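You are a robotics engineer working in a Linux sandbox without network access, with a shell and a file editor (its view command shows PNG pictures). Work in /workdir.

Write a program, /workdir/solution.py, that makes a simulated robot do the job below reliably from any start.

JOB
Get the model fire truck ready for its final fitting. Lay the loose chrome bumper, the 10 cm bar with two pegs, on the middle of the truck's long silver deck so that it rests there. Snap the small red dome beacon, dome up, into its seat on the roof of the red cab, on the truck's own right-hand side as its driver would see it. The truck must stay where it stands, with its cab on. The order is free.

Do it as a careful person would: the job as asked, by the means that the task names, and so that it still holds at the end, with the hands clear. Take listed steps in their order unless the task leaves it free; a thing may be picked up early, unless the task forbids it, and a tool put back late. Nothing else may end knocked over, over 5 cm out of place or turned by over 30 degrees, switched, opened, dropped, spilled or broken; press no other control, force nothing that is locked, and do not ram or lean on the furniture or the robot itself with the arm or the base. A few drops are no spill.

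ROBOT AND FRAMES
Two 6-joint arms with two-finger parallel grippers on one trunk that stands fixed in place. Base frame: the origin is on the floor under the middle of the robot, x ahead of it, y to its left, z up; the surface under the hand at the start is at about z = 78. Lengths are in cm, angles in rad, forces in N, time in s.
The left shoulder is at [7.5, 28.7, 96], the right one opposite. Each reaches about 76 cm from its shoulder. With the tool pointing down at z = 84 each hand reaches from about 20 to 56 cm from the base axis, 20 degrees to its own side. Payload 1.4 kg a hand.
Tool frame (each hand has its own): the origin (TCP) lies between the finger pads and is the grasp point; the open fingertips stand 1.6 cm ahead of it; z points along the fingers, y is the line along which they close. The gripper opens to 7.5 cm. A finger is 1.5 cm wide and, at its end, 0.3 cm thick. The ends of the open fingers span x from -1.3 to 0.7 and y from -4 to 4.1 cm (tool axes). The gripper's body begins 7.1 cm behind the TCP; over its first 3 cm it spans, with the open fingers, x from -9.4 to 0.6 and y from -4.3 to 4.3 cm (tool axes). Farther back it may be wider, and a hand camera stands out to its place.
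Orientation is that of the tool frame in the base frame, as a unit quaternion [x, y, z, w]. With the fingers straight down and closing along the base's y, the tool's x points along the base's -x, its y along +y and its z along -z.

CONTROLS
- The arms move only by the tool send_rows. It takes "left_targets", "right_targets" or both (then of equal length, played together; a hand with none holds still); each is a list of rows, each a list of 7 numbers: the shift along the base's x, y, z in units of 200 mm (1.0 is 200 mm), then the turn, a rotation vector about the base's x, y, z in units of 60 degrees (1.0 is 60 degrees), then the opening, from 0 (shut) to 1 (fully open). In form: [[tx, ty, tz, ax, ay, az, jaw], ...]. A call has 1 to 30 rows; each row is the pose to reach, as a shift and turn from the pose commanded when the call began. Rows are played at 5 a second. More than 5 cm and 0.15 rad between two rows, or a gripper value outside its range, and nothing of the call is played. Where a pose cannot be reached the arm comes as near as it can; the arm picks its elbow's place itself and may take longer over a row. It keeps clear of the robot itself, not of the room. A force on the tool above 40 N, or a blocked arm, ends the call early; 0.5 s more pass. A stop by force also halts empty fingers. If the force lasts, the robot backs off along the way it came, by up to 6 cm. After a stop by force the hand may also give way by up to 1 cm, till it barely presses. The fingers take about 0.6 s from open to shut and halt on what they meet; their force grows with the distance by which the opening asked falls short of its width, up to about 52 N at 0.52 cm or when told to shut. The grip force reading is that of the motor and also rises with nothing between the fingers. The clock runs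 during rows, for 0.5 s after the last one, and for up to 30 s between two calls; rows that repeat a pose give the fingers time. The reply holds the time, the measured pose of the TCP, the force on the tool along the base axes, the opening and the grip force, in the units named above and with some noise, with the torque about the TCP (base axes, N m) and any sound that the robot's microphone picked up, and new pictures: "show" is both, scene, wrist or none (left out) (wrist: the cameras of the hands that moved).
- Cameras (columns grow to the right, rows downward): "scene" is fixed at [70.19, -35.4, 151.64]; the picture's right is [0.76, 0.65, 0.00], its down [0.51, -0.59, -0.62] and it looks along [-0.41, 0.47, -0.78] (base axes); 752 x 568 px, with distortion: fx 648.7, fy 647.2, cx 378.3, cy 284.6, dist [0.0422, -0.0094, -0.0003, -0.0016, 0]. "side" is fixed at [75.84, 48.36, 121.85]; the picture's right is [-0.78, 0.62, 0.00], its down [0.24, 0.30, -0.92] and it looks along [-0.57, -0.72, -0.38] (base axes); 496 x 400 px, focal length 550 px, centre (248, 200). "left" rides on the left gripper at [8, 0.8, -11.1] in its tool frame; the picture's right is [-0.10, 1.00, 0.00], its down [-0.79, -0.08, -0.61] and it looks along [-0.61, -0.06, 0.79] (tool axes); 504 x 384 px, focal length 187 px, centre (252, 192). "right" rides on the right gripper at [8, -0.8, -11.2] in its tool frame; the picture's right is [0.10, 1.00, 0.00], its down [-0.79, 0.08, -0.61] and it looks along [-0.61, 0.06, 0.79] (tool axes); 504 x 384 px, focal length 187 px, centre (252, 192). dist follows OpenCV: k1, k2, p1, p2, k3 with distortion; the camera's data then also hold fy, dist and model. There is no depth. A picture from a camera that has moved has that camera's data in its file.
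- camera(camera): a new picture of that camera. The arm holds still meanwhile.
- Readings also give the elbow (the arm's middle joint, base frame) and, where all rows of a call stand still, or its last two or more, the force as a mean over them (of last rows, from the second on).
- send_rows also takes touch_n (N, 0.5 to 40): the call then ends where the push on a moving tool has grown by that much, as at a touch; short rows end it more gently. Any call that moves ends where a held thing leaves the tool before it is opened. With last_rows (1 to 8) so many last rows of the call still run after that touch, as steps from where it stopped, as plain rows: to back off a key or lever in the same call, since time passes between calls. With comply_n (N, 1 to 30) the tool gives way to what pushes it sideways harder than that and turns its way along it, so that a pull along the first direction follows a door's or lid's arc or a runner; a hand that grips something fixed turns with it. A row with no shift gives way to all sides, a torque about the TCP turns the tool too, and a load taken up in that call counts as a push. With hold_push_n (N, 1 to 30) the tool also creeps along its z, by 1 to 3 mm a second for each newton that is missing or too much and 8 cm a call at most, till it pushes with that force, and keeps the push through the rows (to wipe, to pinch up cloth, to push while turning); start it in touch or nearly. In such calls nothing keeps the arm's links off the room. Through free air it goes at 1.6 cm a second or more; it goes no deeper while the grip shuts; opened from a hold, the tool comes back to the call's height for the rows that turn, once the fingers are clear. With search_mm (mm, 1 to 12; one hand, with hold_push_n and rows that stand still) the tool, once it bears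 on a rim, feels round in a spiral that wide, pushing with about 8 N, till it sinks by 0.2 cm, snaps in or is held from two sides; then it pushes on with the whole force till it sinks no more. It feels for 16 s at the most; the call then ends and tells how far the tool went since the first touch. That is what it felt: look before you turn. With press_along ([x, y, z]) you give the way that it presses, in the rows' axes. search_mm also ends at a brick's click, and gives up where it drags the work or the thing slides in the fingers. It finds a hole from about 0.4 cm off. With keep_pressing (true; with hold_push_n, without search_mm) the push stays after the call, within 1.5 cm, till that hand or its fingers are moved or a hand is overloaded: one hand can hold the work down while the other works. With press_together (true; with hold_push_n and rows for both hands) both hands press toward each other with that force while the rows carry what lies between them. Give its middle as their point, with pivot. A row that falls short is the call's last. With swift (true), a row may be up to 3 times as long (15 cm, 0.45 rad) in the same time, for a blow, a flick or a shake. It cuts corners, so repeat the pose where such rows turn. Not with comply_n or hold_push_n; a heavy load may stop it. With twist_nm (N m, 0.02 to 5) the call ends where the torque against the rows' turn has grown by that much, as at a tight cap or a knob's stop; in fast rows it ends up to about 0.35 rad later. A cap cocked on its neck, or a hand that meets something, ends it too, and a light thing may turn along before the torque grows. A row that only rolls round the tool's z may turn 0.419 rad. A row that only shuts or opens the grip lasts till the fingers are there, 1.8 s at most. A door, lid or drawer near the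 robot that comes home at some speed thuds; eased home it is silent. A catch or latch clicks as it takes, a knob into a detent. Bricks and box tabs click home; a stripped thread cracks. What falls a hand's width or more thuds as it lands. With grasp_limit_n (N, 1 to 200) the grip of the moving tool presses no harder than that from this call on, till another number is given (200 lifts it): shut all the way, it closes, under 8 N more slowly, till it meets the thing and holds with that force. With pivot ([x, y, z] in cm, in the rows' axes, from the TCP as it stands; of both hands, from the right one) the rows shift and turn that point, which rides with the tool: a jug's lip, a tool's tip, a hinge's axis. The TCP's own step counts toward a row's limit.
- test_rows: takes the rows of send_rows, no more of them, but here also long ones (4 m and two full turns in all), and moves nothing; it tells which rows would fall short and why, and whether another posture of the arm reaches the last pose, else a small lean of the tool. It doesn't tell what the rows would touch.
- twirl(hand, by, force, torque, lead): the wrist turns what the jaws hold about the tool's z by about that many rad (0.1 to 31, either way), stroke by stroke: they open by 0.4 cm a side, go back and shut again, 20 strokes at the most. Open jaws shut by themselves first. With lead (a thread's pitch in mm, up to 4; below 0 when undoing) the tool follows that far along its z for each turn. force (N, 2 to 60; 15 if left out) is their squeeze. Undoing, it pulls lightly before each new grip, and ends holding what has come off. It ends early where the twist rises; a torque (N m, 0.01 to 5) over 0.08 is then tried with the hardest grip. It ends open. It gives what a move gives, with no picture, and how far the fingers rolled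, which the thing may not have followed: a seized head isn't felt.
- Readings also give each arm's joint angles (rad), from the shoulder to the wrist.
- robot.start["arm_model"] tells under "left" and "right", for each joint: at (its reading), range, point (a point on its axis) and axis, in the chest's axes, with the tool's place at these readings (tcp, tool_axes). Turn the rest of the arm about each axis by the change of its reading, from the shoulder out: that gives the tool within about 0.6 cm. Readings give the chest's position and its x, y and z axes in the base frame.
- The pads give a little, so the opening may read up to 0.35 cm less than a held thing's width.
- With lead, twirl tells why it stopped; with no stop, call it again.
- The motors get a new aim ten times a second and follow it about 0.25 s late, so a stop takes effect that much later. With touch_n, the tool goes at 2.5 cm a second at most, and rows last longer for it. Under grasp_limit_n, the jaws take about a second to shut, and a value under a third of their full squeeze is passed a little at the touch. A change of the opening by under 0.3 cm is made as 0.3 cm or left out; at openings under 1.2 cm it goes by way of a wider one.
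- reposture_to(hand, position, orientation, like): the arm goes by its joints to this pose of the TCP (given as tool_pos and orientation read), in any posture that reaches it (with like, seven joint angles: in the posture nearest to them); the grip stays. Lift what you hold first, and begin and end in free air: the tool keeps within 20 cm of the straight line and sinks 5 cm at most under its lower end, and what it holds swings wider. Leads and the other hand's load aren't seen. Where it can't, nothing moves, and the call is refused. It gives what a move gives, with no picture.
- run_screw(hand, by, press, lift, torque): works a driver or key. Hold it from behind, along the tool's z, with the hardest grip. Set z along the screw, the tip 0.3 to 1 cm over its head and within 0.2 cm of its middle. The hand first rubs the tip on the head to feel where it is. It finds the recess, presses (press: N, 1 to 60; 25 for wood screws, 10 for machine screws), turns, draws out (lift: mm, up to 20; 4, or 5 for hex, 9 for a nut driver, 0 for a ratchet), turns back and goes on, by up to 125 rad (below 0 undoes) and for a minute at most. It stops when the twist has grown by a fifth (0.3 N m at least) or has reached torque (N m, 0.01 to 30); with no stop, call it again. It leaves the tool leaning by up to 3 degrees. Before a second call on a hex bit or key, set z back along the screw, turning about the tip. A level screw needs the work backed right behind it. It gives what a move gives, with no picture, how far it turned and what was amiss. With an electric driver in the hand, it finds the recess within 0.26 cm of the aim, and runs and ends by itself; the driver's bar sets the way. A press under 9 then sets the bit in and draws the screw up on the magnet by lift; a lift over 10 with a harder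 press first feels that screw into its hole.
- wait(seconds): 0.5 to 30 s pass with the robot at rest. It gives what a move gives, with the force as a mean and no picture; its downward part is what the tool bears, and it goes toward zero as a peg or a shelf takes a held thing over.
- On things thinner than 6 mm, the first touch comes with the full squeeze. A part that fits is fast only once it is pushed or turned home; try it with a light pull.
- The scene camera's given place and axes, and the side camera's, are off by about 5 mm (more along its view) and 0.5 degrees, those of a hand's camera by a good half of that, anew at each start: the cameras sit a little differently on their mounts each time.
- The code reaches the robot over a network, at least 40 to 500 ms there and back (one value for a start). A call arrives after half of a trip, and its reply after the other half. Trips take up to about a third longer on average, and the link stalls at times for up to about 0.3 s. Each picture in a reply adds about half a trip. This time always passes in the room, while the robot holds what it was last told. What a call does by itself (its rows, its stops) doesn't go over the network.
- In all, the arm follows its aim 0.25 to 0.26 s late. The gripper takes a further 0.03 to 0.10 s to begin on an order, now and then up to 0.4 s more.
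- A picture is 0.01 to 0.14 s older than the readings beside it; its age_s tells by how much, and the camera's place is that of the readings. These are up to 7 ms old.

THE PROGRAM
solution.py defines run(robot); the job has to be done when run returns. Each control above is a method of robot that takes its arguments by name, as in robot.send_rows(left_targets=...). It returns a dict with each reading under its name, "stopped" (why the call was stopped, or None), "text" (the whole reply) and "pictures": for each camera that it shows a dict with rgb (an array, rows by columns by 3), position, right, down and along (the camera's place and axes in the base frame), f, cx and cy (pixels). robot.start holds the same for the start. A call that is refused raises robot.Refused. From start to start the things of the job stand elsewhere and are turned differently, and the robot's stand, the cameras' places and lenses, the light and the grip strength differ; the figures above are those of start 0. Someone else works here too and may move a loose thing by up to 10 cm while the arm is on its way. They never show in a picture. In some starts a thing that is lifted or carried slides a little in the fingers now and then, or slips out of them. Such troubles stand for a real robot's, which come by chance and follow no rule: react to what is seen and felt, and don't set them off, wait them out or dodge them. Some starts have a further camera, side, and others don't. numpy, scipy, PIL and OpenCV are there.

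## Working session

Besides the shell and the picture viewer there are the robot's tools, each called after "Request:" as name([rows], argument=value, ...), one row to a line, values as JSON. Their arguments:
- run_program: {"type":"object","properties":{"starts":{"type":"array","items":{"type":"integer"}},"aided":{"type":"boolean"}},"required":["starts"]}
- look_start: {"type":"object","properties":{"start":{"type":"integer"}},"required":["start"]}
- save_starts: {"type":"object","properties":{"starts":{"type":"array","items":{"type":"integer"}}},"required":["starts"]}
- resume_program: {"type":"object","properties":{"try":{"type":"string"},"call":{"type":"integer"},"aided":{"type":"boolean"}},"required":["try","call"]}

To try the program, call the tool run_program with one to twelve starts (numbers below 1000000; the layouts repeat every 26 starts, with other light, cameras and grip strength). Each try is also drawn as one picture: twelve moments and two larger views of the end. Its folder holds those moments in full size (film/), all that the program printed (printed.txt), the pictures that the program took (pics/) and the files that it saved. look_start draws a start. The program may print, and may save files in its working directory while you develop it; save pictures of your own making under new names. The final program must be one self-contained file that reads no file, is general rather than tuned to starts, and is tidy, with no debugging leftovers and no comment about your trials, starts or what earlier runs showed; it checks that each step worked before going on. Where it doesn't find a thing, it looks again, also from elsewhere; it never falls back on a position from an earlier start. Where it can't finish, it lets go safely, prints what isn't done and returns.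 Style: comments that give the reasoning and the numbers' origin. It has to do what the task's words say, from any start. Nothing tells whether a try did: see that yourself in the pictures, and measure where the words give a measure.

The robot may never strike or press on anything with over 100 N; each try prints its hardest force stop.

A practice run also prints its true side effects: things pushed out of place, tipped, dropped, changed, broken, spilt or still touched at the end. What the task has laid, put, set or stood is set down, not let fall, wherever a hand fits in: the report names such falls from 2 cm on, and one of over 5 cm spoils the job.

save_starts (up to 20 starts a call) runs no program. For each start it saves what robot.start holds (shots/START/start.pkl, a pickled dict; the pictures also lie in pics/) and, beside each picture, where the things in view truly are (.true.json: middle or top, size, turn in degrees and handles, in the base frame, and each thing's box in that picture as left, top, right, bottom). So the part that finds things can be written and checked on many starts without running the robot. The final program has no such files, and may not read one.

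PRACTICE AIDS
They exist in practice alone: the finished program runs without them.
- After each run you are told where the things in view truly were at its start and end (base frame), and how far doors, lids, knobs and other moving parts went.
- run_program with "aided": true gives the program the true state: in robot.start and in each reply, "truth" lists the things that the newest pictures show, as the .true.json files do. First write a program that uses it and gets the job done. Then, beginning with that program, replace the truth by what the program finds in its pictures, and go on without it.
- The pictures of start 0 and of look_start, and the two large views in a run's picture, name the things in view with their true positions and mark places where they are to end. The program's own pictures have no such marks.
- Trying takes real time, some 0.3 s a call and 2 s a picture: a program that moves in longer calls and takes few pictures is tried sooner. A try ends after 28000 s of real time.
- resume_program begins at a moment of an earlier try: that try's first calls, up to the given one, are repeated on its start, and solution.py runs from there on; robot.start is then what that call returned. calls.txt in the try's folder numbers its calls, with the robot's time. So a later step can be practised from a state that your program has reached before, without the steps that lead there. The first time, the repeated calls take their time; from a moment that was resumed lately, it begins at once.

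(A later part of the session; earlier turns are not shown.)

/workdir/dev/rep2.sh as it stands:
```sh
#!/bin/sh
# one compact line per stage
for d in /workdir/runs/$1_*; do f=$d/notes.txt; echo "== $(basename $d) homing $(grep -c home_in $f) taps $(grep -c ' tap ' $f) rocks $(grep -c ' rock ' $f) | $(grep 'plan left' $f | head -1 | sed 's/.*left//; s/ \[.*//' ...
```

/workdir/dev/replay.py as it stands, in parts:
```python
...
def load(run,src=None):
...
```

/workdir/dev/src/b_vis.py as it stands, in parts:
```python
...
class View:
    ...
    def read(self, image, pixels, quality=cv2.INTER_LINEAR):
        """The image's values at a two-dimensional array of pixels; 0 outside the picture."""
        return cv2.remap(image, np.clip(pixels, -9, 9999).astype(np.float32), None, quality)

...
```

```bash
cd /workdir/dev; ./rep2.sh 069; echo; grep -v home_in ../runs/069_start130/notes.txt | cut -c1-200 | awk 'NR<22 || NR>0' | head -120
```

```text
== 069_start130 homing 18 taps 19 rocks 38 |  (20.12 -55 21) t0 w0.61  |   | 
#216 TROUBLE seat_beacon the roof can't be made out be[ 3.1 0.1 87.8] t7 y-72> bu[ 10.1 -14.6 79.4] t2 y105 
#226 TROUBLE seat_beacon the right hand's camera can't make out the truck be[ 2.4 2.7 98.7] t20 y-19> bu[ 31. -46.4 79.4] t2 y105 
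#234 TROUBLE seat_beacon the right hand's camera can't make out the truck be[ 2.5 2.7 98.7] t20 y-19> bu[ 31.1 -46.4 79.4] t2 y105 
#242 TROUBLE seat_beacon the right hand's camera can't make out the truck be[ 2.4 2.7 98.7] t19 y-19> bu[ 31.1 -46.4 79.4] t2 y105 
#250 TROUBLE seat_beacon the right hand's camera can't make out the truck be[ 2.4 2.7 98.7] t19 y-19> bu[ 31.1 -46.4 79.4] t2 y105 
#254 TROUBLE put_back the left arm doesn't get to where it was sent be[ 3. -0.7 85.8] t3 y-95> bu[ 1. -13.2 79.4] t2 y105 
#254 TROUBLE put_back the robot refused a move: row 1 steps farther than a row can; nothing moved be[ 3. -0.7 85.8] t3 y-95> bu[ 1. -13.2 79.4] t2 y105 
#254 TROUBLE lay_bumper the robot refused a move: row 1 steps farther than a row can; nothing moved be[ 3. -0.7 85.8] t3 y-95> bu[ 1. -13.2 79.4] t2 y105 
#254 TROUBLE lay_bumper the robot refused a move: row 1 steps farther than a row can; nothing moved be[ 3. -0.7 85.8] t3 y-95> bu[ 1. -13.2 79.4] t2 y105 
#254 TROUBLE lay_bumper the robot refused a move: row 1 steps farther than a row can; nothing moved be[ 3. -0.7 85.8] t3 y-95> bu[ 1. -13.2 79.4] t2 y105 
#254 TROUBLE lay_bumper the robot refused a move: row 1 steps farther than a row can; nothing moved be[ 3. -0.7 85.8] t3 y-95> bu[ 1. -13.2 79.4] t2 y105 
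#254 TROUBLE lay_bumper the robot refused a move: row 1 steps farther than a row can; nothing moved be[ 3. -0.7 85.8] t3 y-95> bu[ 1. -13.2 79.4] t2 y105 
#254 TROUBLE put_back the robot refused a move: row 1 steps farther than a row can; nothing moved be[ 3. -0.7 85.8] t3 y-95> bu[ 1. -13.2 79.4] t2 y105 
#254 TROUBLE put_back the robot refused a move: row 1 steps farther than a row can; nothing moved be[ 3. -0.7 85.8] t3 y-95> bu[ 1. -13.2 79.4] t2 y105 
#254 TROUBLE withdraw the robot refused a move: row 1 steps farther than a row can; nothing moved be[ 3. -0.7 85.8] t3 y-95> bu[ 1. -13.2 79.4] t2 y105 
#254 TROUBLE withdraw the robot refused a move: row 1 steps farther than a row can; nothing moved be[ 3. -0.7 85.8] t3 y-95> bu[ 1. -13.2 79.4] t2 y105 
== 069_start131 homing 37 taps 59 rocks 19 |  (23.50 -50 27) t1 w0.61  |  right (106.62 (0 (2.00 0 0) 3.90 8) 0 20 0)  w 0.0 t0 y0  | 
#386 TROUBLE lay_bumper the bumper is not in the fingers be[ 2.6 0.4 87.7] t0 y-74> bu[ 8.2 -15.1 79.2] t0 y0 
#399 TROUBLE lay_bumper the bumper is not where it was be[ 2.6 0.4 87.7] t0 y-74> bu[ 8.2 -15.1 79.2] t0 y0 
#410 TROUBLE lay_bumper the bumper is not where it was be[ 2.6 0.4 87.7] t0 y-74> bu[ 8.2 -15.1 79.2] t0 y0 
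#421 TROUBLE lay_bumper the bumper is not where it was be[ 2.6 0.4 87.7] t0 y-74> bu[ 8.2 -15.1 79.2] t0 y0 
#432 TROUBLE lay_bumper the bumper is not where it was be[ 2.6 0.4 87.7] t0 y-74> bu[ 8.2 -15.1 79.2] t0 y0 
== 069_start132 homing 26 taps 0 rocks 0 |  (15.12 -55 18) t16 w0.54  |  right (16.00 (-90 (-0.15 0 0) 2.80 0) 0 16 0)  w 1.42 t1 y148  | bu[  0.3 -18.8  85. ] t0 y-179
#64 TROUBLE seat_beacon the beacon is not where it was be[11.3 -2.9 78.4] t100 y-17> bu[ 12.1 -17.2 79.4] t3 y147 
#78 TROUBLE seat_beacon the beacon is not where it was be[11.3 -2.9 78.4] t100 y-17> bu[ 12.1 -17.2 79.4] t3 y147 
#92 TROUBLE seat_beacon the beacon is not where it was be[11.3 -2.9 78.4] t100 y-17> bu[ 12.1 -17.2 79.4] t3 y147 
#106 TROUBLE seat_beacon the beacon is not where it was be[11.3 -2.9 78.4] t100 y-17> bu[ 12.1 -17.2 79.4] t3 y147 
#120 TROUBLE seat_beacon the beacon is not where it was be[11.3 -2.9 78.4] t100 y-17> bu[ 12.1 -17.2 79.4] t3 y147 
== 069_start133 homing 14 taps 1 rocks 0 |  (14.08 -55 15) t5 w0.59  |  right (20.00 (180 (2.00 0 0) 3.90 8) 0 12 0)  w 2.59 t3 y-123  | bu[  0.4 -18.3  85. ] t0 y179
== 069_start134 homing 17 taps 1 rocks 0 |  (23.84 -50 24) t2 w0.62  |  right (28.00 (0 (2.00 0 0) 3.90 8) 0 20 0)  w 2.59 t3 y25  | bu[  0.3 -18.5  85. ] t0 y0
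== 069_start135 homing 42 taps 24 rocks 0 |  (9.12 -55 12) t0 w0.61  |  right (4.00 (-90 (-0.15 0 0) 2.80 0) 0 4 0)  w 1.4 t5 y77  | bu[  1.5 -18.7  85. ] t0 y-180
== 069_start136 homing 17 taps 3 rocks 0 |  (20.50 -50 24) t0 w0.61  |  right (10.00 (-90 (-0.15 0 0) 2.80 0) 0 0 4)  w 1.42 t2 y-5  | bu[  0.3 -18.5  85. ] t0 y179
== 069_start137 homing 18 taps 3 rocks 0 |  (21.12 -55 24) t1 w0.58  |  right (64.33 (180 (2.00 0 0) 3.90 8) -10 40 0)  w 2.58 t2 y-103  | bu[  1.4 -17.8  85. ] t0 y174

#3 truck [39.56  4.56  0.  ] 0.02 
#4 seek beacon ((0.29 [12.2 -2.9 78.8]) (0.09 [18.2 15.4 78.8])) 
#6 lookout <r dp[-0.49 -0.69  0.08] dR[-0.7  2.3  1.3] be[12.  -2.8 78.6] t0 y-90> True 
#9 touch <r dp[-0.49 -0.69  0.08] dR[-0.7  2.3  1.3] be[12.  -2.6 78.6] t0 y-90> 0.90 -0.07 
#11 lookout <l dp[-0.4   0.03 -0.06] dR[ 0.4 -0.3  0.5] be[12.  -2.6 78.6] t0 y-90> True 
#11 plan left (20.12 -55 21) [12.2 -2.9 78.8] 
#13 hover ((0.36 [12.1 -2.4 78.8])) <l dp[-0.4   0.03 -0.06] dR[ 0.4 -0.3  0.5] be[12.  -2.6 78.6] t0 y-90> 
#17 touch <l dp[-0.4   0.03 -0.06] dR[ 0.4 -0.3  0.5] be[12.  -2.6 78.6] t0 y-90> 0.90 0.01 
#22 touch <l dp[-0.4   0.03 -0.07] dR[ 0.4 -0.3  0.5] be[12.  -2.6 78.6] t0 y-90> 0.90 -0.04 
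#25 touch <l dp[-0.4   0.03 -0.03] dR[ 0.4 -0.3  0.5] be[12.  -2.6 78.6] t0 y-90> 0.90 0.03 
#49 before close <l dp[-0.4   0.03 -0.06] dR[ 0.4 -0.3  0.5] be[12.  -2.6 78.6] t0 y-90> [ 0.38 -0.    1.59] 
#51 closed <l dp[-0.4   0.03 -0.06] dR[ 0.4 -0.3  0.5] be[12.  -2.6 78.6] t0 y-90> 0.61 [-0.02 -0.05  0.02] 
#53 lifted <l dp[-0.4   0.03 -0.06] dR[ 0.4 -0.3  0.5] be[12.1 -2.7 81.5] t1 y-90> 0.61 [0.47 0.01 1.55] 
#55 over seat True <l dp[-0.46  0.08  0.02] dR[ 0.4 -0.3  0.5] be[ 2.4  0.5 90.8] t2 y-65> 0.61 [252.17 169.6 ] [253.01 170.96] 
#62 tap 0 [ 0.12 -0.03 -0.06] -0.03 [0. 0.] <l dp[-0.38 -0.01  0.05] dR[ 0.4 -0.3  0.5] be[ 2.6  0.4 87.7] t1 y-66> 0.58 
#66 tap 1 [ 0.01  0.   -0.22] -0.22 [0. 0.] <l dp[-0.41 -0.    0.05] dR[ 0.4 -0.3  0.5] be[ 2.6  0.4 87.7] t1 y-67> 0.58 
#68 rock [0. 0.] <l dp[-0.41 -0.    0.05] dR[ 0.4 -0.3  0.5] be[ 2.6  0.4 87.7] t1 y-67> False 
#70 rock [3. 4.] <l dp[-0.41 -0.    0.05] dR[ 0.4 -0.3  0.5] be[ 2.6  0.4 87.7] t4 y-67> False 
#72 rock [-3. -4.] <l dp[-0.41 -0.    0.05] dR[ 0.4 -0.3  0.5] be[ 2.6  0.4 87.7] t5 y-67> False 
#74 rock [ 5. -0.] <l dp[-0.41 -0.    0.05] dR[ 0.4 -0.3  0.5] be[ 2.6  0.4 87.7] t5 y-67> False 
#76 rock [-2.  4.] <l dp[-0.41 -0.    0.05] dR[ 0.4 -0.3  0.5] be[ 2.6  0.4 87.7] t4 y-67> False 
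#78 rock [ 2. -4.] <l dp[-0.41 -0.    0.05] dR[ 0.4 -0.3  0.5] be[ 2.6  0.4 87.7] t6 y-67> False 
#80 rock [-5.  0.] <l dp[-0.41 -0.    0.05] dR[ 0.4 -0.3  0.5] be[ 2.6  0.5 87.7] t4 y-67> False 
#82 rock [5. 8.] <l dp[-0.41 -0.    0.05] dR[ 0.4 -0.3  0.5] be[ 2.6  0.4 87.7] t7 y-69> False 
#84 rock [8. 4.] <l dp[-0.41 -0.    0.05] dR[ 0.4 -0.3  0.5] be[ 2.6  0.4 87.7] t6 y-69> False 
#86 rock [0. 9.] <l dp[-0.41 -0.    0.05] dR[ 0.4 -0.3  0.5] be[ 2.6  0.4 87.7] t5 y-68> False 
#88 rock [-5. -8.] <l dp[-0.41 -0.    0.05] dR[ 0.4 -0.3  0.5] be[ 2.5  0.4 87.7] t8 y-70> False 
#90 rock [-8. -4.] <l dp[-0.41 -0.    0.05] dR[ 0.4 -0.3  0.5] be[ 2.6  0.5 87.7] t5 y-70> False 
#92 rock [-0. -9.] <l dp[-0.41 -0.    0.05] dR[ 0.4 -0.3  0.5] be[ 2.5  0.4 87.7] t7 y-69> False 
#94 rock [ 7. -5.] <l dp[-0.41 -0.    0.05] dR[ 0.4 -0.3  0.5] be[ 2.5  0.3 87.7] t10 y-69> False 
#96 rock [-7.  5.] <l dp[-0.41 -0.    0.05] dR[ 0.4 -0.3  0.5] be[ 2.6  0.4 87.7] t9 y-69> False 
#98 rock [10. -1.] <l dp[-0.41 -0.    0.05] dR[ 0.4 -0.3  0.5] be[ 2.5  0.3 87.7] t11 y-70> False 
#100 rock [-5.  9.] <l dp[-0.41 -0.    0.05] dR[ 0.4 -0.3  0.5] be[ 2.6  0.4 87.7] t11 y-69> False 
#102 rock [-10.   1.] <l dp[-0.41 -0.    0.05] dR[ 0.4 -0.3  0.5] be[ 2.6  0.4 87.7] t10 y-70> False 
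#104 rock [ 5. -9.] <l dp[-0.41 -0.    0.05] dR[ 0.4 -0.3  0.5] be[ 2.5  0.4 87.7] t11 y-71> False 
#108 tap 2 [ 0.07 -0.12 -0.26] -0.24 [0. 0.] <l dp[-0.48 -0.04  0.02] dR[ 0.4 -0.3  0.5] be[ 2.6  0.4 87.7] t1 y-71> 0.61 
#110 rock [0. 0.] <l dp[-0.48 -0.04  0.02] dR[ 0.4 -0.3  0.5] be[ 2.6  0.4 87.7] t1 y-71> False 
#112 rock [3. 4.] <l dp[-0.48 -0.04  0.02] dR[ 0.4 -0.3  0.5] be[ 2.6  0.3 87.7] t5 y-71> False 
#114 rock [-3. -4.] <l dp[-0.48 -0.04  0.02] dR[ 0.4 -0.3  0.5] be[ 2.6  0.4 87.7] t4 y-71> False 
#116 rock [ 5. -0.] <l dp[-0.48 -0.04  0.02] dR[ 0.4 -0.3  0.5] be[ 2.6  0.3 87.7] t5 y-71> False 
#118 rock [-2.  4.] <l dp[-0.48 -0.04  0.02] dR[ 0.4 -0.3  0.5] be[ 2.6  0.4 87.7] t5 y-71> False 
#120 rock [ 2. -4.] <l dp[-0.48 -0.04  0.02] dR[ 0.4 -0.3  0.5] be[ 2.6  0.3 87.7] t5 y-71> False 
#122 rock [-5.  0.] <l dp[-0.48 -0.04  0.02] dR[ 0.4 -0.3  0.5] be[ 2.6  0.4 87.7] t5 y-71> False 
#124 rock [5. 8.] <l dp[-0.48 -0.04  0.02] dR[ 0.4 -0.3  0.5] be[ 2.7  0.3 87.7] t9 y-71> False 
#126 rock [8. 4.] <l dp[-0.48 -0.04  0.02] dR[ 0.4 -0.3  0.5] be[ 2.6  0.3 87.7] t8 y-71> False 
#128 rock [0. 9.] <l dp[-0.48 -0.04  0.02] dR[ 0.4 -0.3  0.5] be[ 2.7  0.4 87.7] t8 y-71> False 
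#130 rock [-5. -8.] <l dp[-0.48 -0.04  0.02] dR[ 0.4 -0.3  0.5] be[ 2.6  0.4 87.7] t9 y-72> False 
#132 rock [-8. -4.] <l dp[-0.48 -0.04  0.02] dR[ 0.4 -0.3  0.5] be[ 2.6  0.4 87.7] t7 y-71> False 
#134 rock [-0. -9.] <l dp[-0.48 -0.04  0.02] dR[ 0.4 -0.3  0.5] be[ 2.6  0.4 87.7] t8 y-71> False 
#136 rock [ 7. -5.] <l dp[-0.48 -0.04  0.02] dR[ 0.4 -0.3  0.5] be[ 2.6  0.3 87.7] t9 y-71> False 
#138 rock [-7.  5.] <l dp[-0.48 -0.04  0.02] dR[ 0.4 -0.3  0.5] be[ 2.7  0.4 87.7] t9 y-71> False 
#140 rock [10. -1.] <l dp[-0.48 -0.04  0.02] dR[ 0.4 -0.3  0.5] be[ 2.6  0.3 87.7] t12 y-71> False 
#142 rock [-5.  9.] <l dp[-0.48 -0.04  0.02] dR[ 0.4 -0.3  0.5] be[ 2.7  0.4 87.7] t11 y-70> False 
#144 rock [-10.   1.] <l dp[-0.48 -0.04  0.02] dR[ 0.4 -0.3  0.5] be[ 2.6  0.4 87.7] t9 y-71> False 
#146 rock [ 5. -9.] <l dp[-0.48 -0.04  0.02] dR[ 0.4 -0.3  0.5] be[ 2.6  0.4 87.7] t11 y-71> False 
#150 tap 3 [ 0.15 -0.15 -0.24] -0.21 [3. 4.] <l dp[-0.53 -0.   -0.01] dR[ 0.4 -0.3  0.5] be[ 2.7  0.3 87.7] t6 y-71> 0.61 
#154 tap 4 [ 0.15 -0.15 -0.28] -0.24 [3. 4.] <l dp[-0.72  0.01 -0.06] dR[ 0.4 -0.3  0.5] be[ 2.7  0.3 87.7] t5 y-71> 0.61 
#158 tap 5 [ 0.17 -0.15 -0.33] -0.29 [3. 4.] <l dp[-0.67  0.05 -0.11] dR[ 0.4 -0.3  0.5] be[ 2.7  0.3 87.7] t5 y-72> 0.61 
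#162 tap 6 [ 0.13 -0.14 -0.3 ] -0.27 [3. 4.] <l dp[-0.79  0.06 -0.11] dR[ 0.4 -0.3  0.5] be[ 2.8  0.2 87.8] t5 y-72> 0.61 
#166 tap 7 [ 0.18 -0.16 -0.33] -0.29 [3. 4.] <l dp[-0.72  0.05 -0.11] dR[ 0.4 -0.3  0.5] be[ 2.8  0.2 87.8] t5 y-72> 0.61 
#170 tap 8 [ 0.18 -0.15 -0.3 ] -0.26 [3. 4.] <l dp[-0.77  0.01 -0.1 ] dR[ 0.4 -0.3  0.5] be[ 2.8  0.3 87.8] t5 y-72> 0.61 
#174 tap 9 [ 0.15 -0.15 -0.34] -0.30 [3. 4.] <l dp[-0.77  0.06 -0.12] dR[ 0.4 -0.3  0.5] be[ 2.8  0.2 87.7] t5 y-72> 0.61 
#178 tap 10 [ 0.11 -0.11 -0.3 ] -0.27 [3. 4.] <l dp[-0.86  0.11 -0.11] dR[ 0.4 -0.3  0.5] be[ 2.8  0.3 87.8] t5 y-72> 0.61 
#182 tap 11 [ 0.12 -0.13 -0.31] -0.28 [3. 4.] <l dp[-0.87  0.13 -0.1 ] dR[ 0.4 -0.3  0.5] be[ 2.8  0.3 87.8] t5 y-72> 0.61 
#186 tap 12 [ 0.02 -0.08 -0.29] -0.28 [3. 4.] <l dp[-1.05  0.24 -0.13] dR[ 0.4 -0.3  0.5] be[ 2.9  0.2 87.8] t5 y-72> 0.61 
#190 tap 13 [ 0.01 -0.06 -0.25] -0.24 [3. 4.] <l dp[-1.15  0.23 -0.08] dR[ 0.4 -0.3  0.5] be[ 3.   0.2 87.8] t5 y-72> 0.61 
#194 tap 14 [-0.15  0.05 -0.08] -0.12 [3. 4.] <l dp[-1.47  0.35  0.08] dR[ 0.4 -0.3  0.5] be[ 3.   0.3 87.8] t5 y-72> 0.61 
#198 tap 15 [-0.16  0.01 -0.03] -0.06 [3. 4.] <l dp[-1.66  0.14  0.11] dR[ 0.4 -0.3  0.5] be[ 3.1  0.3 87.8] t6 y-72> 0.61 
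#202 tap 16 [-0.14  0.04 -0.02] -0.06 [3. 4.] <l dp[-1.79  0.34  0.12] dR[ 0.4 -0.3  0.5] be[ 3.1  0.2 87.8] t6 y-72> 0.61 
#206 tap 17 [-0.13  0.04 -0.02] -0.05 [3. 4.] <l dp[-2.03  0.45  0.09] dR[ 0.4 -0.3  0.5] be[ 3.1  0.2 87.8] t7 y-72> 0.61 
#210 tap 18 [-0.16  0.02 -0.04] -0.08 [3. 4.] <l dp[-2.27  0.5   0.11] dR[ 0.4 -0.3  0.5] be[ 3.1  0.2 87.8] t7 y-72> 0.61 
#216 TROUBLE seat_beacon the roof can't be made out <l dp[-2.27  0.5   0.11] dR[ 0.4 -0.3  0.5] be[ 3.1  0.1 87.8] t7 y-72> bu[ 10.1 -14.6  79.4] t2 y105 
#222 lookout <r dp[-0.49 -0.69  0.16] dR[-0.7  2.3  1.3] be[ 2.4  2.7 98.7] t20 y-19> False 
#224 lookout <r dp[-0.49 -0.69  0.16] dR[-0.7  2.3  1.3] be[ 2.4  2.7 98.7] t20 y-19> False 
#226 lookout <r dp[-0.49 -0.69  0.16] dR[-0.7  2.3  1.3] be[ 2.4  2.7 98.7] t20 y-19> False 
#226 TROUBLE seat_beacon the right hand's camera can't make out the truck <l dp[-2.27  0.5   0.11] dR[ 0.4 -0.3  0.5] be[ 2.4  2.7 98.7] t20 y-19> bu[ 31.  -46.4  79.4] t2 y105 
#230 lookout <r dp[-0.49 -0.69  0.16] dR[-0.7  2.3  1.3] be[ 2.4  2.7 98.7] t20 y-19> False 
#232 lookout <r dp[-0.49 -0.69  0.16] dR[-0.7  2.3  1.3] be[ 2.4  2.7 98.7] t20 y-19> False 
#234 lookout <r dp[-0.49 -0.69  0.16] dR[-0.7  2.3  1.3] be[ 2.5  2.7 98.7] t20 y-19> False 
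#234 TROUBLE seat_beacon the right hand's camera can't make out the truck <l dp[-2.27  0.5   0.11] dR[ 0.4 -0.3  0.5] be[ 2.5  2.7 98.7] t20 y-19> bu[ 31.1 -46.4  79.4] t2 y105 
#238 lookout <r dp[-0.49 -0.69  0.16] dR[-0.7  2.3  1.3] be[ 2.4  2.7 98.7] t20 y-19> False 
#240 lookout <r dp[-0.49 -0.69  0.16] dR[-0.7  2.3  1.3] be[ 2.4  2.7 98.7] t20 y-19> False 
#242 lookout <r dp[-0.49 -0.69  0.16] dR[-0.7  2.3  1.3] be[ 2.4  2.7 98.7] t19 y-19> False 
#242 TROUBLE seat_beacon the right hand's camera can't make out the truck <l dp[-2.27  0.5   0.11] dR[ 0.4 -0.3  0.5] be[ 2.4  2.7 98.7] t19 y-19> bu[ 31.1 -46.4  79.4] t2 y105 
#246 lookout <r dp[-0.49 -0.69  0.16] dR[-0.7  2.3  1.3] be[ 2.4  2.7 98.7] t19 y-19> False 
#248 lookout <r dp[-0.49 -0.69  0.16] dR[-0.7  2.3  1.3] be[ 2.4  2.7 98.7] t19 y-19> False 
#250 lookout <r dp[-0.49 -0.69  0.16] dR[-0.7  2.3  1.3] be[ 2.4  2.7 98.7] t19 y-19> False 
#250 TROUBLE seat_beacon the right hand's camera can't make out the truck <l dp[-2.27  0.5   0.11] dR[ 0.4 -0.3  0.5] be[ 2.4  2.7 98.7] t19 y-19> bu[ 31.1 -46.4  79.4] t2 y105 
#254 TROUBLE put_back the left arm doesn't get to where it was sent <l dp[-2.27  0.5   0.11] dR[ 0.4 -0.3  0.5] be[ 3.  -0.7 85.8] t3 y-95> bu[  1.  -13.2  79.4] t2 y105 
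#254 TROUBLE put_back the robot refused a move: row 1 steps farther than a row can; nothing moved <l dp[-2.27  0.5   0.11] dR[ 0.4 -0.3  0.5] be[ 3.  -0.7 85.8] t3 y-95> bu[  1.  -13.2  79.4] t2 y105 
#254 TROUBLE lay_bumper the robot refused a move: row 1 steps farther than a row can; nothing moved <l dp[-2.27  0.5   0.11] dR[ 0.4 -0.3  0.5] be[ 3.  -0.7 85.8] t3 y-95> bu[  1.  -13.2  79.4] t2 y10
#254 TROUBLE lay_bumper the robot refused a move: row 1 steps farther than a row can; nothing moved <l dp[-2.27  0.5   0.11] dR[ 0.4 -0.3  0.5] be[ 3.  -0.7 85.8] t3 y-95> bu[  1.  -13.2  79.4] t2 y10
#254 TROUBLE lay_bumper the robot refused a move: row 1 steps farther than a row can; nothing moved <l dp[-2.27  0.5   0.11] dR[ 0.4 -0.3  0.5] be[ 3.  -0.7 85.8] t3 y-95> bu[  1.  -13.2  79.4] t2 y10
#254 TROUBLE lay_bumper the robot refused a move: row 1 steps farther than a row can; nothing moved <l dp[-2.27  0.5   0.11] dR[ 0.4 -0.3  0.5] be[ 3.  -0.7 85.8] t3 y-95> bu[  1.  -13.2  79.4] t2 y10
#254 TROUBLE lay_bumper the robot refused a move: row 1 steps farther than a row can; nothing moved <l dp[-2.27  0.5   0.11] dR[ 0.4 -0.3  0.5] be[ 3.  -0.7 85.8] t3 y-95> bu[  1.  -13.2  79.4] t2 y10
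#254 TROUBLE put_back the robot refused a move: row 1 steps farther than a row can; nothing moved <l dp[-2.27  0.5   0.11] dR[ 0.4 -0.3  0.5] be[ 3.  -0.7 85.8] t3 y-95> bu[  1.  -13.2  79.4] t2 y105 
#254 TROUBLE put_back the robot refused a move: row 1 steps farther than a row can; nothing moved <l dp[-2.27  0.5   0.11] dR[ 0.4 -0.3  0.5] be[ 3.  -0.7 85.8] t3 y-95> bu[  1.  -13.2  79.4] t2 y105 
#254 TROUBLE withdraw the robot refused a move: row 1 steps farther than a row can; nothing moved <l dp[-2.27  0.5   0.11] dR[ 0.4 -0.3  0.5] be[ 3.  -0.7 85.8] t3 y-95> bu[  1.  -13.2  79.4] t2 y105 
#254 TROUBLE withdraw the robot refused a move: row 1 steps farther than a row can; nothing moved <l dp[-2.27  0.5   0.11] dR[ 0.4 -0.3  0.5] be[ 3.  -0.7 85.8] t3 y-95> bu[  1.  -13.2  79.4] t2 y105 
#254 cpu 11.05 
```

View /workdir/runs/069_start130/film.png

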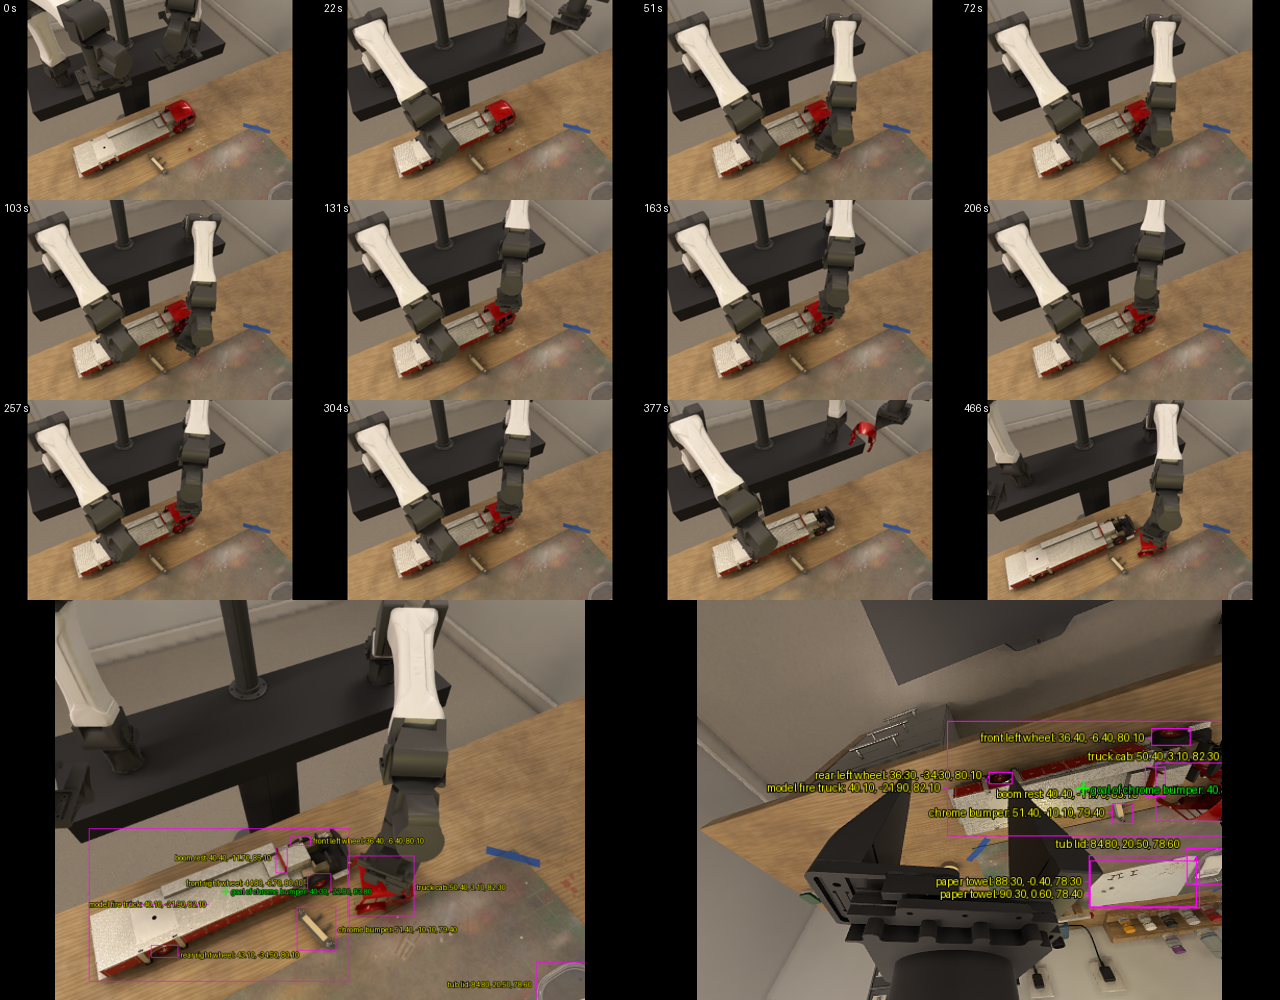

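```bash
cd /workdir/dev; cat ../runs/069_start130/printed.txt | head -5; python3 - <<'E'
import pickle,numpy as np
L=pickle.load(open('/workdir/runs/069_start130/log.pkl','rb'))
for i in range(56,68):
    c,s=L[i]
    t={x['name']:x for x in s.get('truth') or []}
    b=t.get('roof beacon')
    print(i+1,c,s['time_s'],s.get('heard'),s['stopped'],s['left_tool_pos'],s['left_wrist_force'],s['left_gripper_width'],b and (b['centre'],b['tilt']) if c=='camera' else '')
print(L[59][1]['text'])
print([ (i+1,s.get('heard')) for i,(c,s) in enumerate(L) if s.get('heard')])
E
sed -n 55,66p ../runs/069_start130/calls.txt | cut -c1-250
```

```text
seat_beacon: the roof can't be made out
seat_beacon: the right hand's camera can't make out the truck
seat_beacon: the right hand's camera can't make out the truck
seat_beacon: the right hand's camera can't make out the truck
seat_beacon: the right hand's camera can't make out the truck
57 camera 119.8 None None [42.28, 5.17, 90.19] [-3.2, 2.8, 0.1] 0.61 ([42.4, 5.1, 88.4], 0)
58 send_rows 123.3 None None [42.31, 5.13, 90.3] [-2.6, 2.2, -0.9] 0.61 
59 camera 123.3 None None [42.31, 5.13, 90.3] [-2.6, 2.2, -0.9] 0.61 ([42.4, 5.0, 88.5], 0)
60 send_rows 127.3 None None [42.39, 5.09, 89.75] [0.9, -0.1, 1.1] 0.61 
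61 send_rows 128.8 None None [42.37, 5.13, 89.63] [-1.1, 1.7, 1.8] 0.58 
62 camera 128.8 None None [42.37, 5.13, 89.63] [-1.1, 1.7, 1.8] 0.58 ([42.4, 5.0, 87.7], 1)
63 send_rows 131.4 None None [42.19, 5.22, 89.93] [4.5, -2.6, -1.1] 0.58 
64 send_rows 134.2 None None [42.35, 5.14, 89.53] [0.4, 1.3, 0.0] 0.58 
65 send_rows 135.8 None None [42.3, 5.16, 89.47] [-0.7, 1.1, 2.7] 0.58 
66 camera 135.8 None None [42.3, 5.16, 89.47] [-0.7, 1.1, 2.7] 0.58 ([42.5, 5.0, 87.7], 1)
67 send_rows 138.3 None None [42.27, 5.14, 89.41] [2.6, -0.5, 9.4] 0.58 
68 camera 138.3 None None [42.27, 5.14, 89.41] [2.6, -0.5, 9.4] 0.58 ([42.5, 5.0, 87.7], 1)
time_s: 127.3
left_tool_pos: [42.39, 5.09, 89.75]
left_orientation: [0.26, 0.949, -0.053, 0.171]
left_wrist_force: [0.9, -0.1, 1.1]
left_moment: [0.03, 0.06, 0.02]
left_gripper_width: 0.61
left_grasp_force: 52.5
left_joint angles: [0.599, 0.518, 0.0, 1.497, 0.768, 1.581, 0.061]
left_elbow: [18.51, 21.49, 118.9]
right_tool_pos: [40.67, -21.7, 85.33]
right_orientation: [-0.098, 0.995, 0.004, 0.019]
right_wrist_force: [0.6, 1.0, 3.8]
right_moment: [-0.07, -0.02, -0.01]
right_gripper_width: 1.51
right_grasp_force: 0.1
right_joint angles: [0.229, 0.541, 0.0, 1.641, 0.922, 1.567, 0.033]
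right_elbow: [21.21, -26.5, 118.6]
left joints allow a turn about the tool's z of: [2.094, -1.92]
chest position: [-0.01, -0.01, 96.0]
chest axes: [[1.0, 0.0, 0.0001], [0.0, 1.0, 0.0], [-0.0001, 0.0, 1.0]]
[]
55 116.8 s camera
56 119.8 s send_rows
57 120.2 s camera
58 123.3 s send_rows
59 124.0 s camera
60 127.3 s send_rows
61 128.8 s send_rows
62 129.5 s camera
63 131.4 s send_rows
64 134.2 s send_rows
65 135.8 s send_rows
66 136.3 s camera
```

```bash
cd /workdir/runs; for d in 06[0-9]_*; do echo -n "$d: "; grep -h heard $d/printed.txt | tr '\n' ' '; echo; done | cut -c1-150 | head -60
```

```text
060_start12:    #60 heard: snap 
060_start17:    #63 heard: snap 
060_start3:    #52 heard: snap 
060_start7:    #45 heard: snap 
061_start104:    #67 heard: snap 
061_start105:    #61 heard: snap 
061_start106: 
061_start108:    #135 heard: snap 
061_start109:    #78 heard: snap 
061_start110:    #815 heard: snap 
061_start112:    #64 heard: snap 
061_start113:    #40 heard: snap 
061_start114:    #121 heard: snap 
061_start115:    #56 heard: snap 
062_start110: 
063_start110: 
064_start106:    #50 heard: snap 
064_start108:    #53 heard: snap 
064_start110:    #1059 heard: thud, thud, thud    #1060 heard: thud 
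064_start114:    #62 heard: snap 
064_start116:    #127 heard: snap 
064_start117:    #257 heard: snap 
064_start118:    #41 heard: snap 
064_start119:    #46 heard: snap 
064_start120:    #29 heard: thud 
064_start121:    #209 heard: snap 
065_start106: 
065_start110: 
065_start120: 
065_start121: 
066_start110: 
067_start122:    #51 heard: snap 
067_start123:    #57 heard: snap 
067_start124:    #69 heard: snap 
067_start125:    #159 heard: snap 
067_start126:    #171 heard: snap 
067_start127:    #46 heard: snap 
067_start128:    #52 heard: snap 
067_start129:    #50 heard: snap 
068_start110: 
068_start120: 
068_start121: 
068_start122: 
069_start130: 
069_start131:    #362 heard: snap 
069_start132: 
069_start133:    #42 heard: snap 
069_start134:    #48 heard: snap 
069_start135:    #189 heard: snap 
069_start136:    #58 heard: snap 
069_start137:    #59 heard: snap 
```

```bash
cd /workdir/dev; cat > p1.py <<'E'
import pickle,numpy as np,sys,glob,re
np.set_printoptions(precision=2,suppress=True,linewidth=200)
for d in sorted(sum([glob.glob('/workdir/runs/'+a+'*') for a in sys.argv[1:]],[])):
    L=pickle.load(open(d+'/log.pkl','rb')); N=open(d+'/notes.txt').read().split('\n')
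    ev=[(int(l.split()[0][1:]),l.split()[1]) for l in N if re.match(r'#\d+ (tap|rock|opened) ',l)]
    out=[]
    for (n,k),nx in zip(ev,ev[1:]):
        if nx[1]!='tap': continue
        a,b=L[n-1][1],L[n][1]
        out.append([*(np.array(b['left_tool_pos'])-a['left_tool_pos']),*b['left_wrist_force'],k=='rock'])
    if not out: continue
    o=np.array(out); print(d[-12:],len(o),'rise min/med/max',np.percentile(o[:,2],[0,50,100]),'fz',np.percentile(o[:,5],[0,50,100]), 'after rock',o[o[:,6]>0,2])
    if '130' in d: print(o)
E
python3 p1.py 067 069 064; python3 - <<'E'
import pickle,numpy as np
L=pickle.load(open('/workdir/runs/069_start130/log.pkl','rb'))
for i in list(range(58,112))+list(range(146,170)):
    c,s=L[i]
    if c!='camera': continue
    t={x['name']:x for x in s.get('truth') or []}
    print(i+1,*[(t[k]['centre'],t[k]['tilt'],t[k]['yaw']) for k in ('roof beacon','truck cab') if k in t], s['left_gripper_width'])
E
```

```text
064_start106 1 rise min/med/max [0.37 0.37 0.37] fz [-2.1 -2.1 -2.1] after rock []
064_start110 236 rise min/med/max [0.18 0.35 0.97] fz [-4.6 -2.2  1.9] after rock []
064_start114 3 rise min/med/max [0.13 0.17 0.4 ] fz [-2.9 -2.6 -2.5] after rock []
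064_start116 15 rise min/med/max [0.24 0.43 0.53] fz [-3.7 -2.3 -0.8] after rock []
064_start117 56 rise min/med/max [0.19 0.43 0.65] fz [-3.6 -2.4  0.5] after rock []
064_start121 25 rise min/med/max [0.23 0.37 1.3 ] fz [-4.4 -2.  -0.3] after rock [1.3]
067_start122 1 rise min/med/max [0.43 0.43 0.43] fz [-1.4 -1.4 -1.4] after rock []
067_start123 4 rise min/med/max [0.35 0.41 0.54] fz [-4.   -2.85 -2.2 ] after rock []
067_start124 6 rise min/med/max [0.26 0.36 0.48] fz [-3.4 -2.5 -1.1] after rock []
067_start125 28 rise min/med/max [0.24 0.53 0.87] fz [-3.7  -2.15  0.1 ] after rock []
067_start126 30 rise min/med/max [0.19 0.39 0.62] fz [-4.1  -2.05  0.9 ] after rock []
067_start127 1 rise min/med/max [0.27 0.27 0.27] fz [-3. -3. -3.] after rock []
067_start128 2 rise min/med/max [0.4  0.45 0.49] fz [-3.1 -2.7 -2.3] after rock []
069_start130 18 rise min/med/max [0.3  0.51 1.17] fz [-3.6 -2.5  1.6] after rock [1.17 0.97]
[[-0.18  0.09  0.3   4.5  -2.6  -1.1   0.  ]
 [ 0.35  0.01  1.17 -4.5   3.2  -2.6   1.  ]
 [ 0.31  0.03  0.97 -0.9   0.2  -2.3   1.  ]
 [ 0.01 -0.02  0.58  3.8  -0.8  -2.2   0.  ]
 [-0.1   0.02  0.3   0.3   0.7  -2.9   0.  ]
 [-0.02  0.08  0.48  0.7  -0.3  -2.4   0.  ]
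 [ 0.01  0.    0.49 -0.6   0.4  -3.1   0.  ]
 [ 0.    0.04  0.52  4.4  -3.6  -1.4   0.  ]
 [-0.01 -0.02  0.56  0.3   0.   -1.8   0.  ]
 [ 0.08  0.    0.47 -2.5   1.5  -3.5   0.  ]
 [ 0.05  0.05  0.34 -4.4   2.8  -3.6   0.  ]
 [ 0.12 -0.03  0.65 -3.4   3.2  -2.9   0.  ]
 [ 0.05 -0.03  0.33 -5.1   2.8  -2.7   0.  ]
 [ 0.2  -0.09  0.64  6.5  -4.2   1.6   0.  ]
 [ 0.08  0.03  0.42  0.2   0.1  -0.8   0.  ]
 [ 0.11 -0.18  0.58 -4.3   2.9  -2.3   0.  ]
 [ 0.18 -0.13  0.55 -6.9   4.5  -3.1   0.  ]
 [ 0.13 -0.21  0.37 -4.3   2.6  -3.6   0.  ]]
069_start131 58 rise min/med/max [0.18 0.55 1.3 ] fz [-3.6 -2.2  0.1] after rock [1.3]
069_start135 23 rise min/med/max [0.32 0.57 0.8 ] fz [-3.7 -2.4  0.3] after rock []
069_start136 2 rise min/med/max [0.44 0.56 0.68] fz [-2.3  -1.95 -1.6 ] after rock []
069_start137 2 rise min/med/max [0.3  0.36 0.42] fz [-4.3 -3.4 -2.5] after rock []
59 ([42.4, 5.0, 88.5], 0, -66.0) ([40.0, 4.6, 83.8], 0, -90.0) 0.61
62 ([42.4, 5.0, 87.7], 1, -66.0) ([39.8, 4.6, 83.8], 0, -89.0) 0.58
66 ([42.5, 5.0, 87.7], 1, -67.0) ([39.9, 4.6, 83.8], 0, -89.0) 0.58
68 ([42.5, 5.0, 87.7], 1, -67.0) ([39.9, 4.6, 83.8], 0, -89.0) 0.58
70 ([42.5, 5.0, 87.7], 4, -67.0) ([39.9, 4.6, 83.8], 0, -89.0) 0.58
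72 ([42.5, 5.0, 87.7], 5, -67.0) ([39.9, 4.6, 83.8], 0, -89.0) 0.58
74 ([42.5, 5.0, 87.7], 5, -67.0) ([39.9, 4.6, 83.8], 0, -89.0) 0.58
76 ([42.5, 5.0, 87.7], 4, -67.0) ([39.9, 4.6, 83.8], 0, -89.0) 0.58
78 ([42.5, 5.0, 87.7], 6, -67.0) ([39.9, 4.6, 83.8], 0, -89.0) 0.58
80 ([42.5, 5.1, 87.7], 4, -67.0) ([39.9, 4.6, 83.8], 0, -89.0) 0.58
82 ([42.5, 5.0, 87.7], 7, -69.0) ([39.9, 4.6, 83.8], 0, -89.0) 0.58
84 ([42.5, 5.0, 87.7], 6, -69.0) ([39.9, 4.6, 83.8], 0, -89.0) 0.58
86 ([42.5, 5.0, 87.7], 5, -68.0) ([39.9, 4.6, 83.8], 0, -89.0) 0.58
88 ([42.4, 5.0, 87.7], 8, -70.0) ([39.9, 4.6, 83.8], 0, -89.0) 0.61
90 ([42.5, 5.1, 87.7], 5, -70.0) ([39.9, 4.6, 83.8], 0, -89.0) 0.61
92 ([42.4, 5.1, 87.7], 7, -69.0) ([39.9, 4.7, 83.8], 0, -89.0) 0.61
94 ([42.4, 5.0, 87.7], 10, -69.0) ([39.9, 4.7, 83.8], 0, -89.0) 0.61
96 ([42.5, 5.1, 87.7], 9, -69.0) ([39.9, 4.7, 83.8], 0, -89.0) 0.61
98 ([42.4, 5.0, 87.7], 11, -70.0) ([39.9, 4.7, 83.8], 0, -89.0) 0.61
100 ([42.5, 5.1, 87.7], 11, -69.0) ([39.9, 4.7, 83.8], 0, -89.0) 0.61
102 ([42.5, 5.1, 87.7], 10, -70.0) ([39.9, 4.7, 83.8], 0, -89.0) 0.58
104 ([42.4, 5.1, 87.7], 11, -71.0) ([39.9, 4.7, 83.8], 0, -89.0) 0.61
108 ([42.6, 5.0, 87.7], 1, -71.0) ([40.0, 4.6, 83.8], 0, -91.0) 0.61
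110 ([42.6, 5.0, 87.7], 1, -71.0) ([40.0, 4.6, 83.8], 0, -91.0) 0.61
112 ([42.6, 4.9, 87.7], 5, -71.0) ([40.0, 4.6, 83.8], 0, -91.0) 0.61
150 ([42.7, 4.9, 87.7], 6, -71.0) ([40.0, 4.6, 83.8], 1, -91.0) 0.61
154 ([42.9, 4.9, 87.7], 5, -71.0) ([40.2, 4.6, 83.9], 2, -92.0) 0.61
158 ([42.9, 4.9, 87.7], 5, -72.0) ([40.2, 4.6, 83.9], 2, -92.0) 0.61
162 ([43.0, 4.8, 87.8], 5, -72.0) ([40.2, 4.6, 84.0], 3, -92.0) 0.61
166 ([43.0, 4.8, 87.8], 5, -72.0) ([40.2, 4.6, 83.9], 2, -92.0) 0.61
170 ([43.0, 4.9, 87.8], 5, -72.0) ([40.2, 4.6, 84.0], 3, -92.0) 0.61
```

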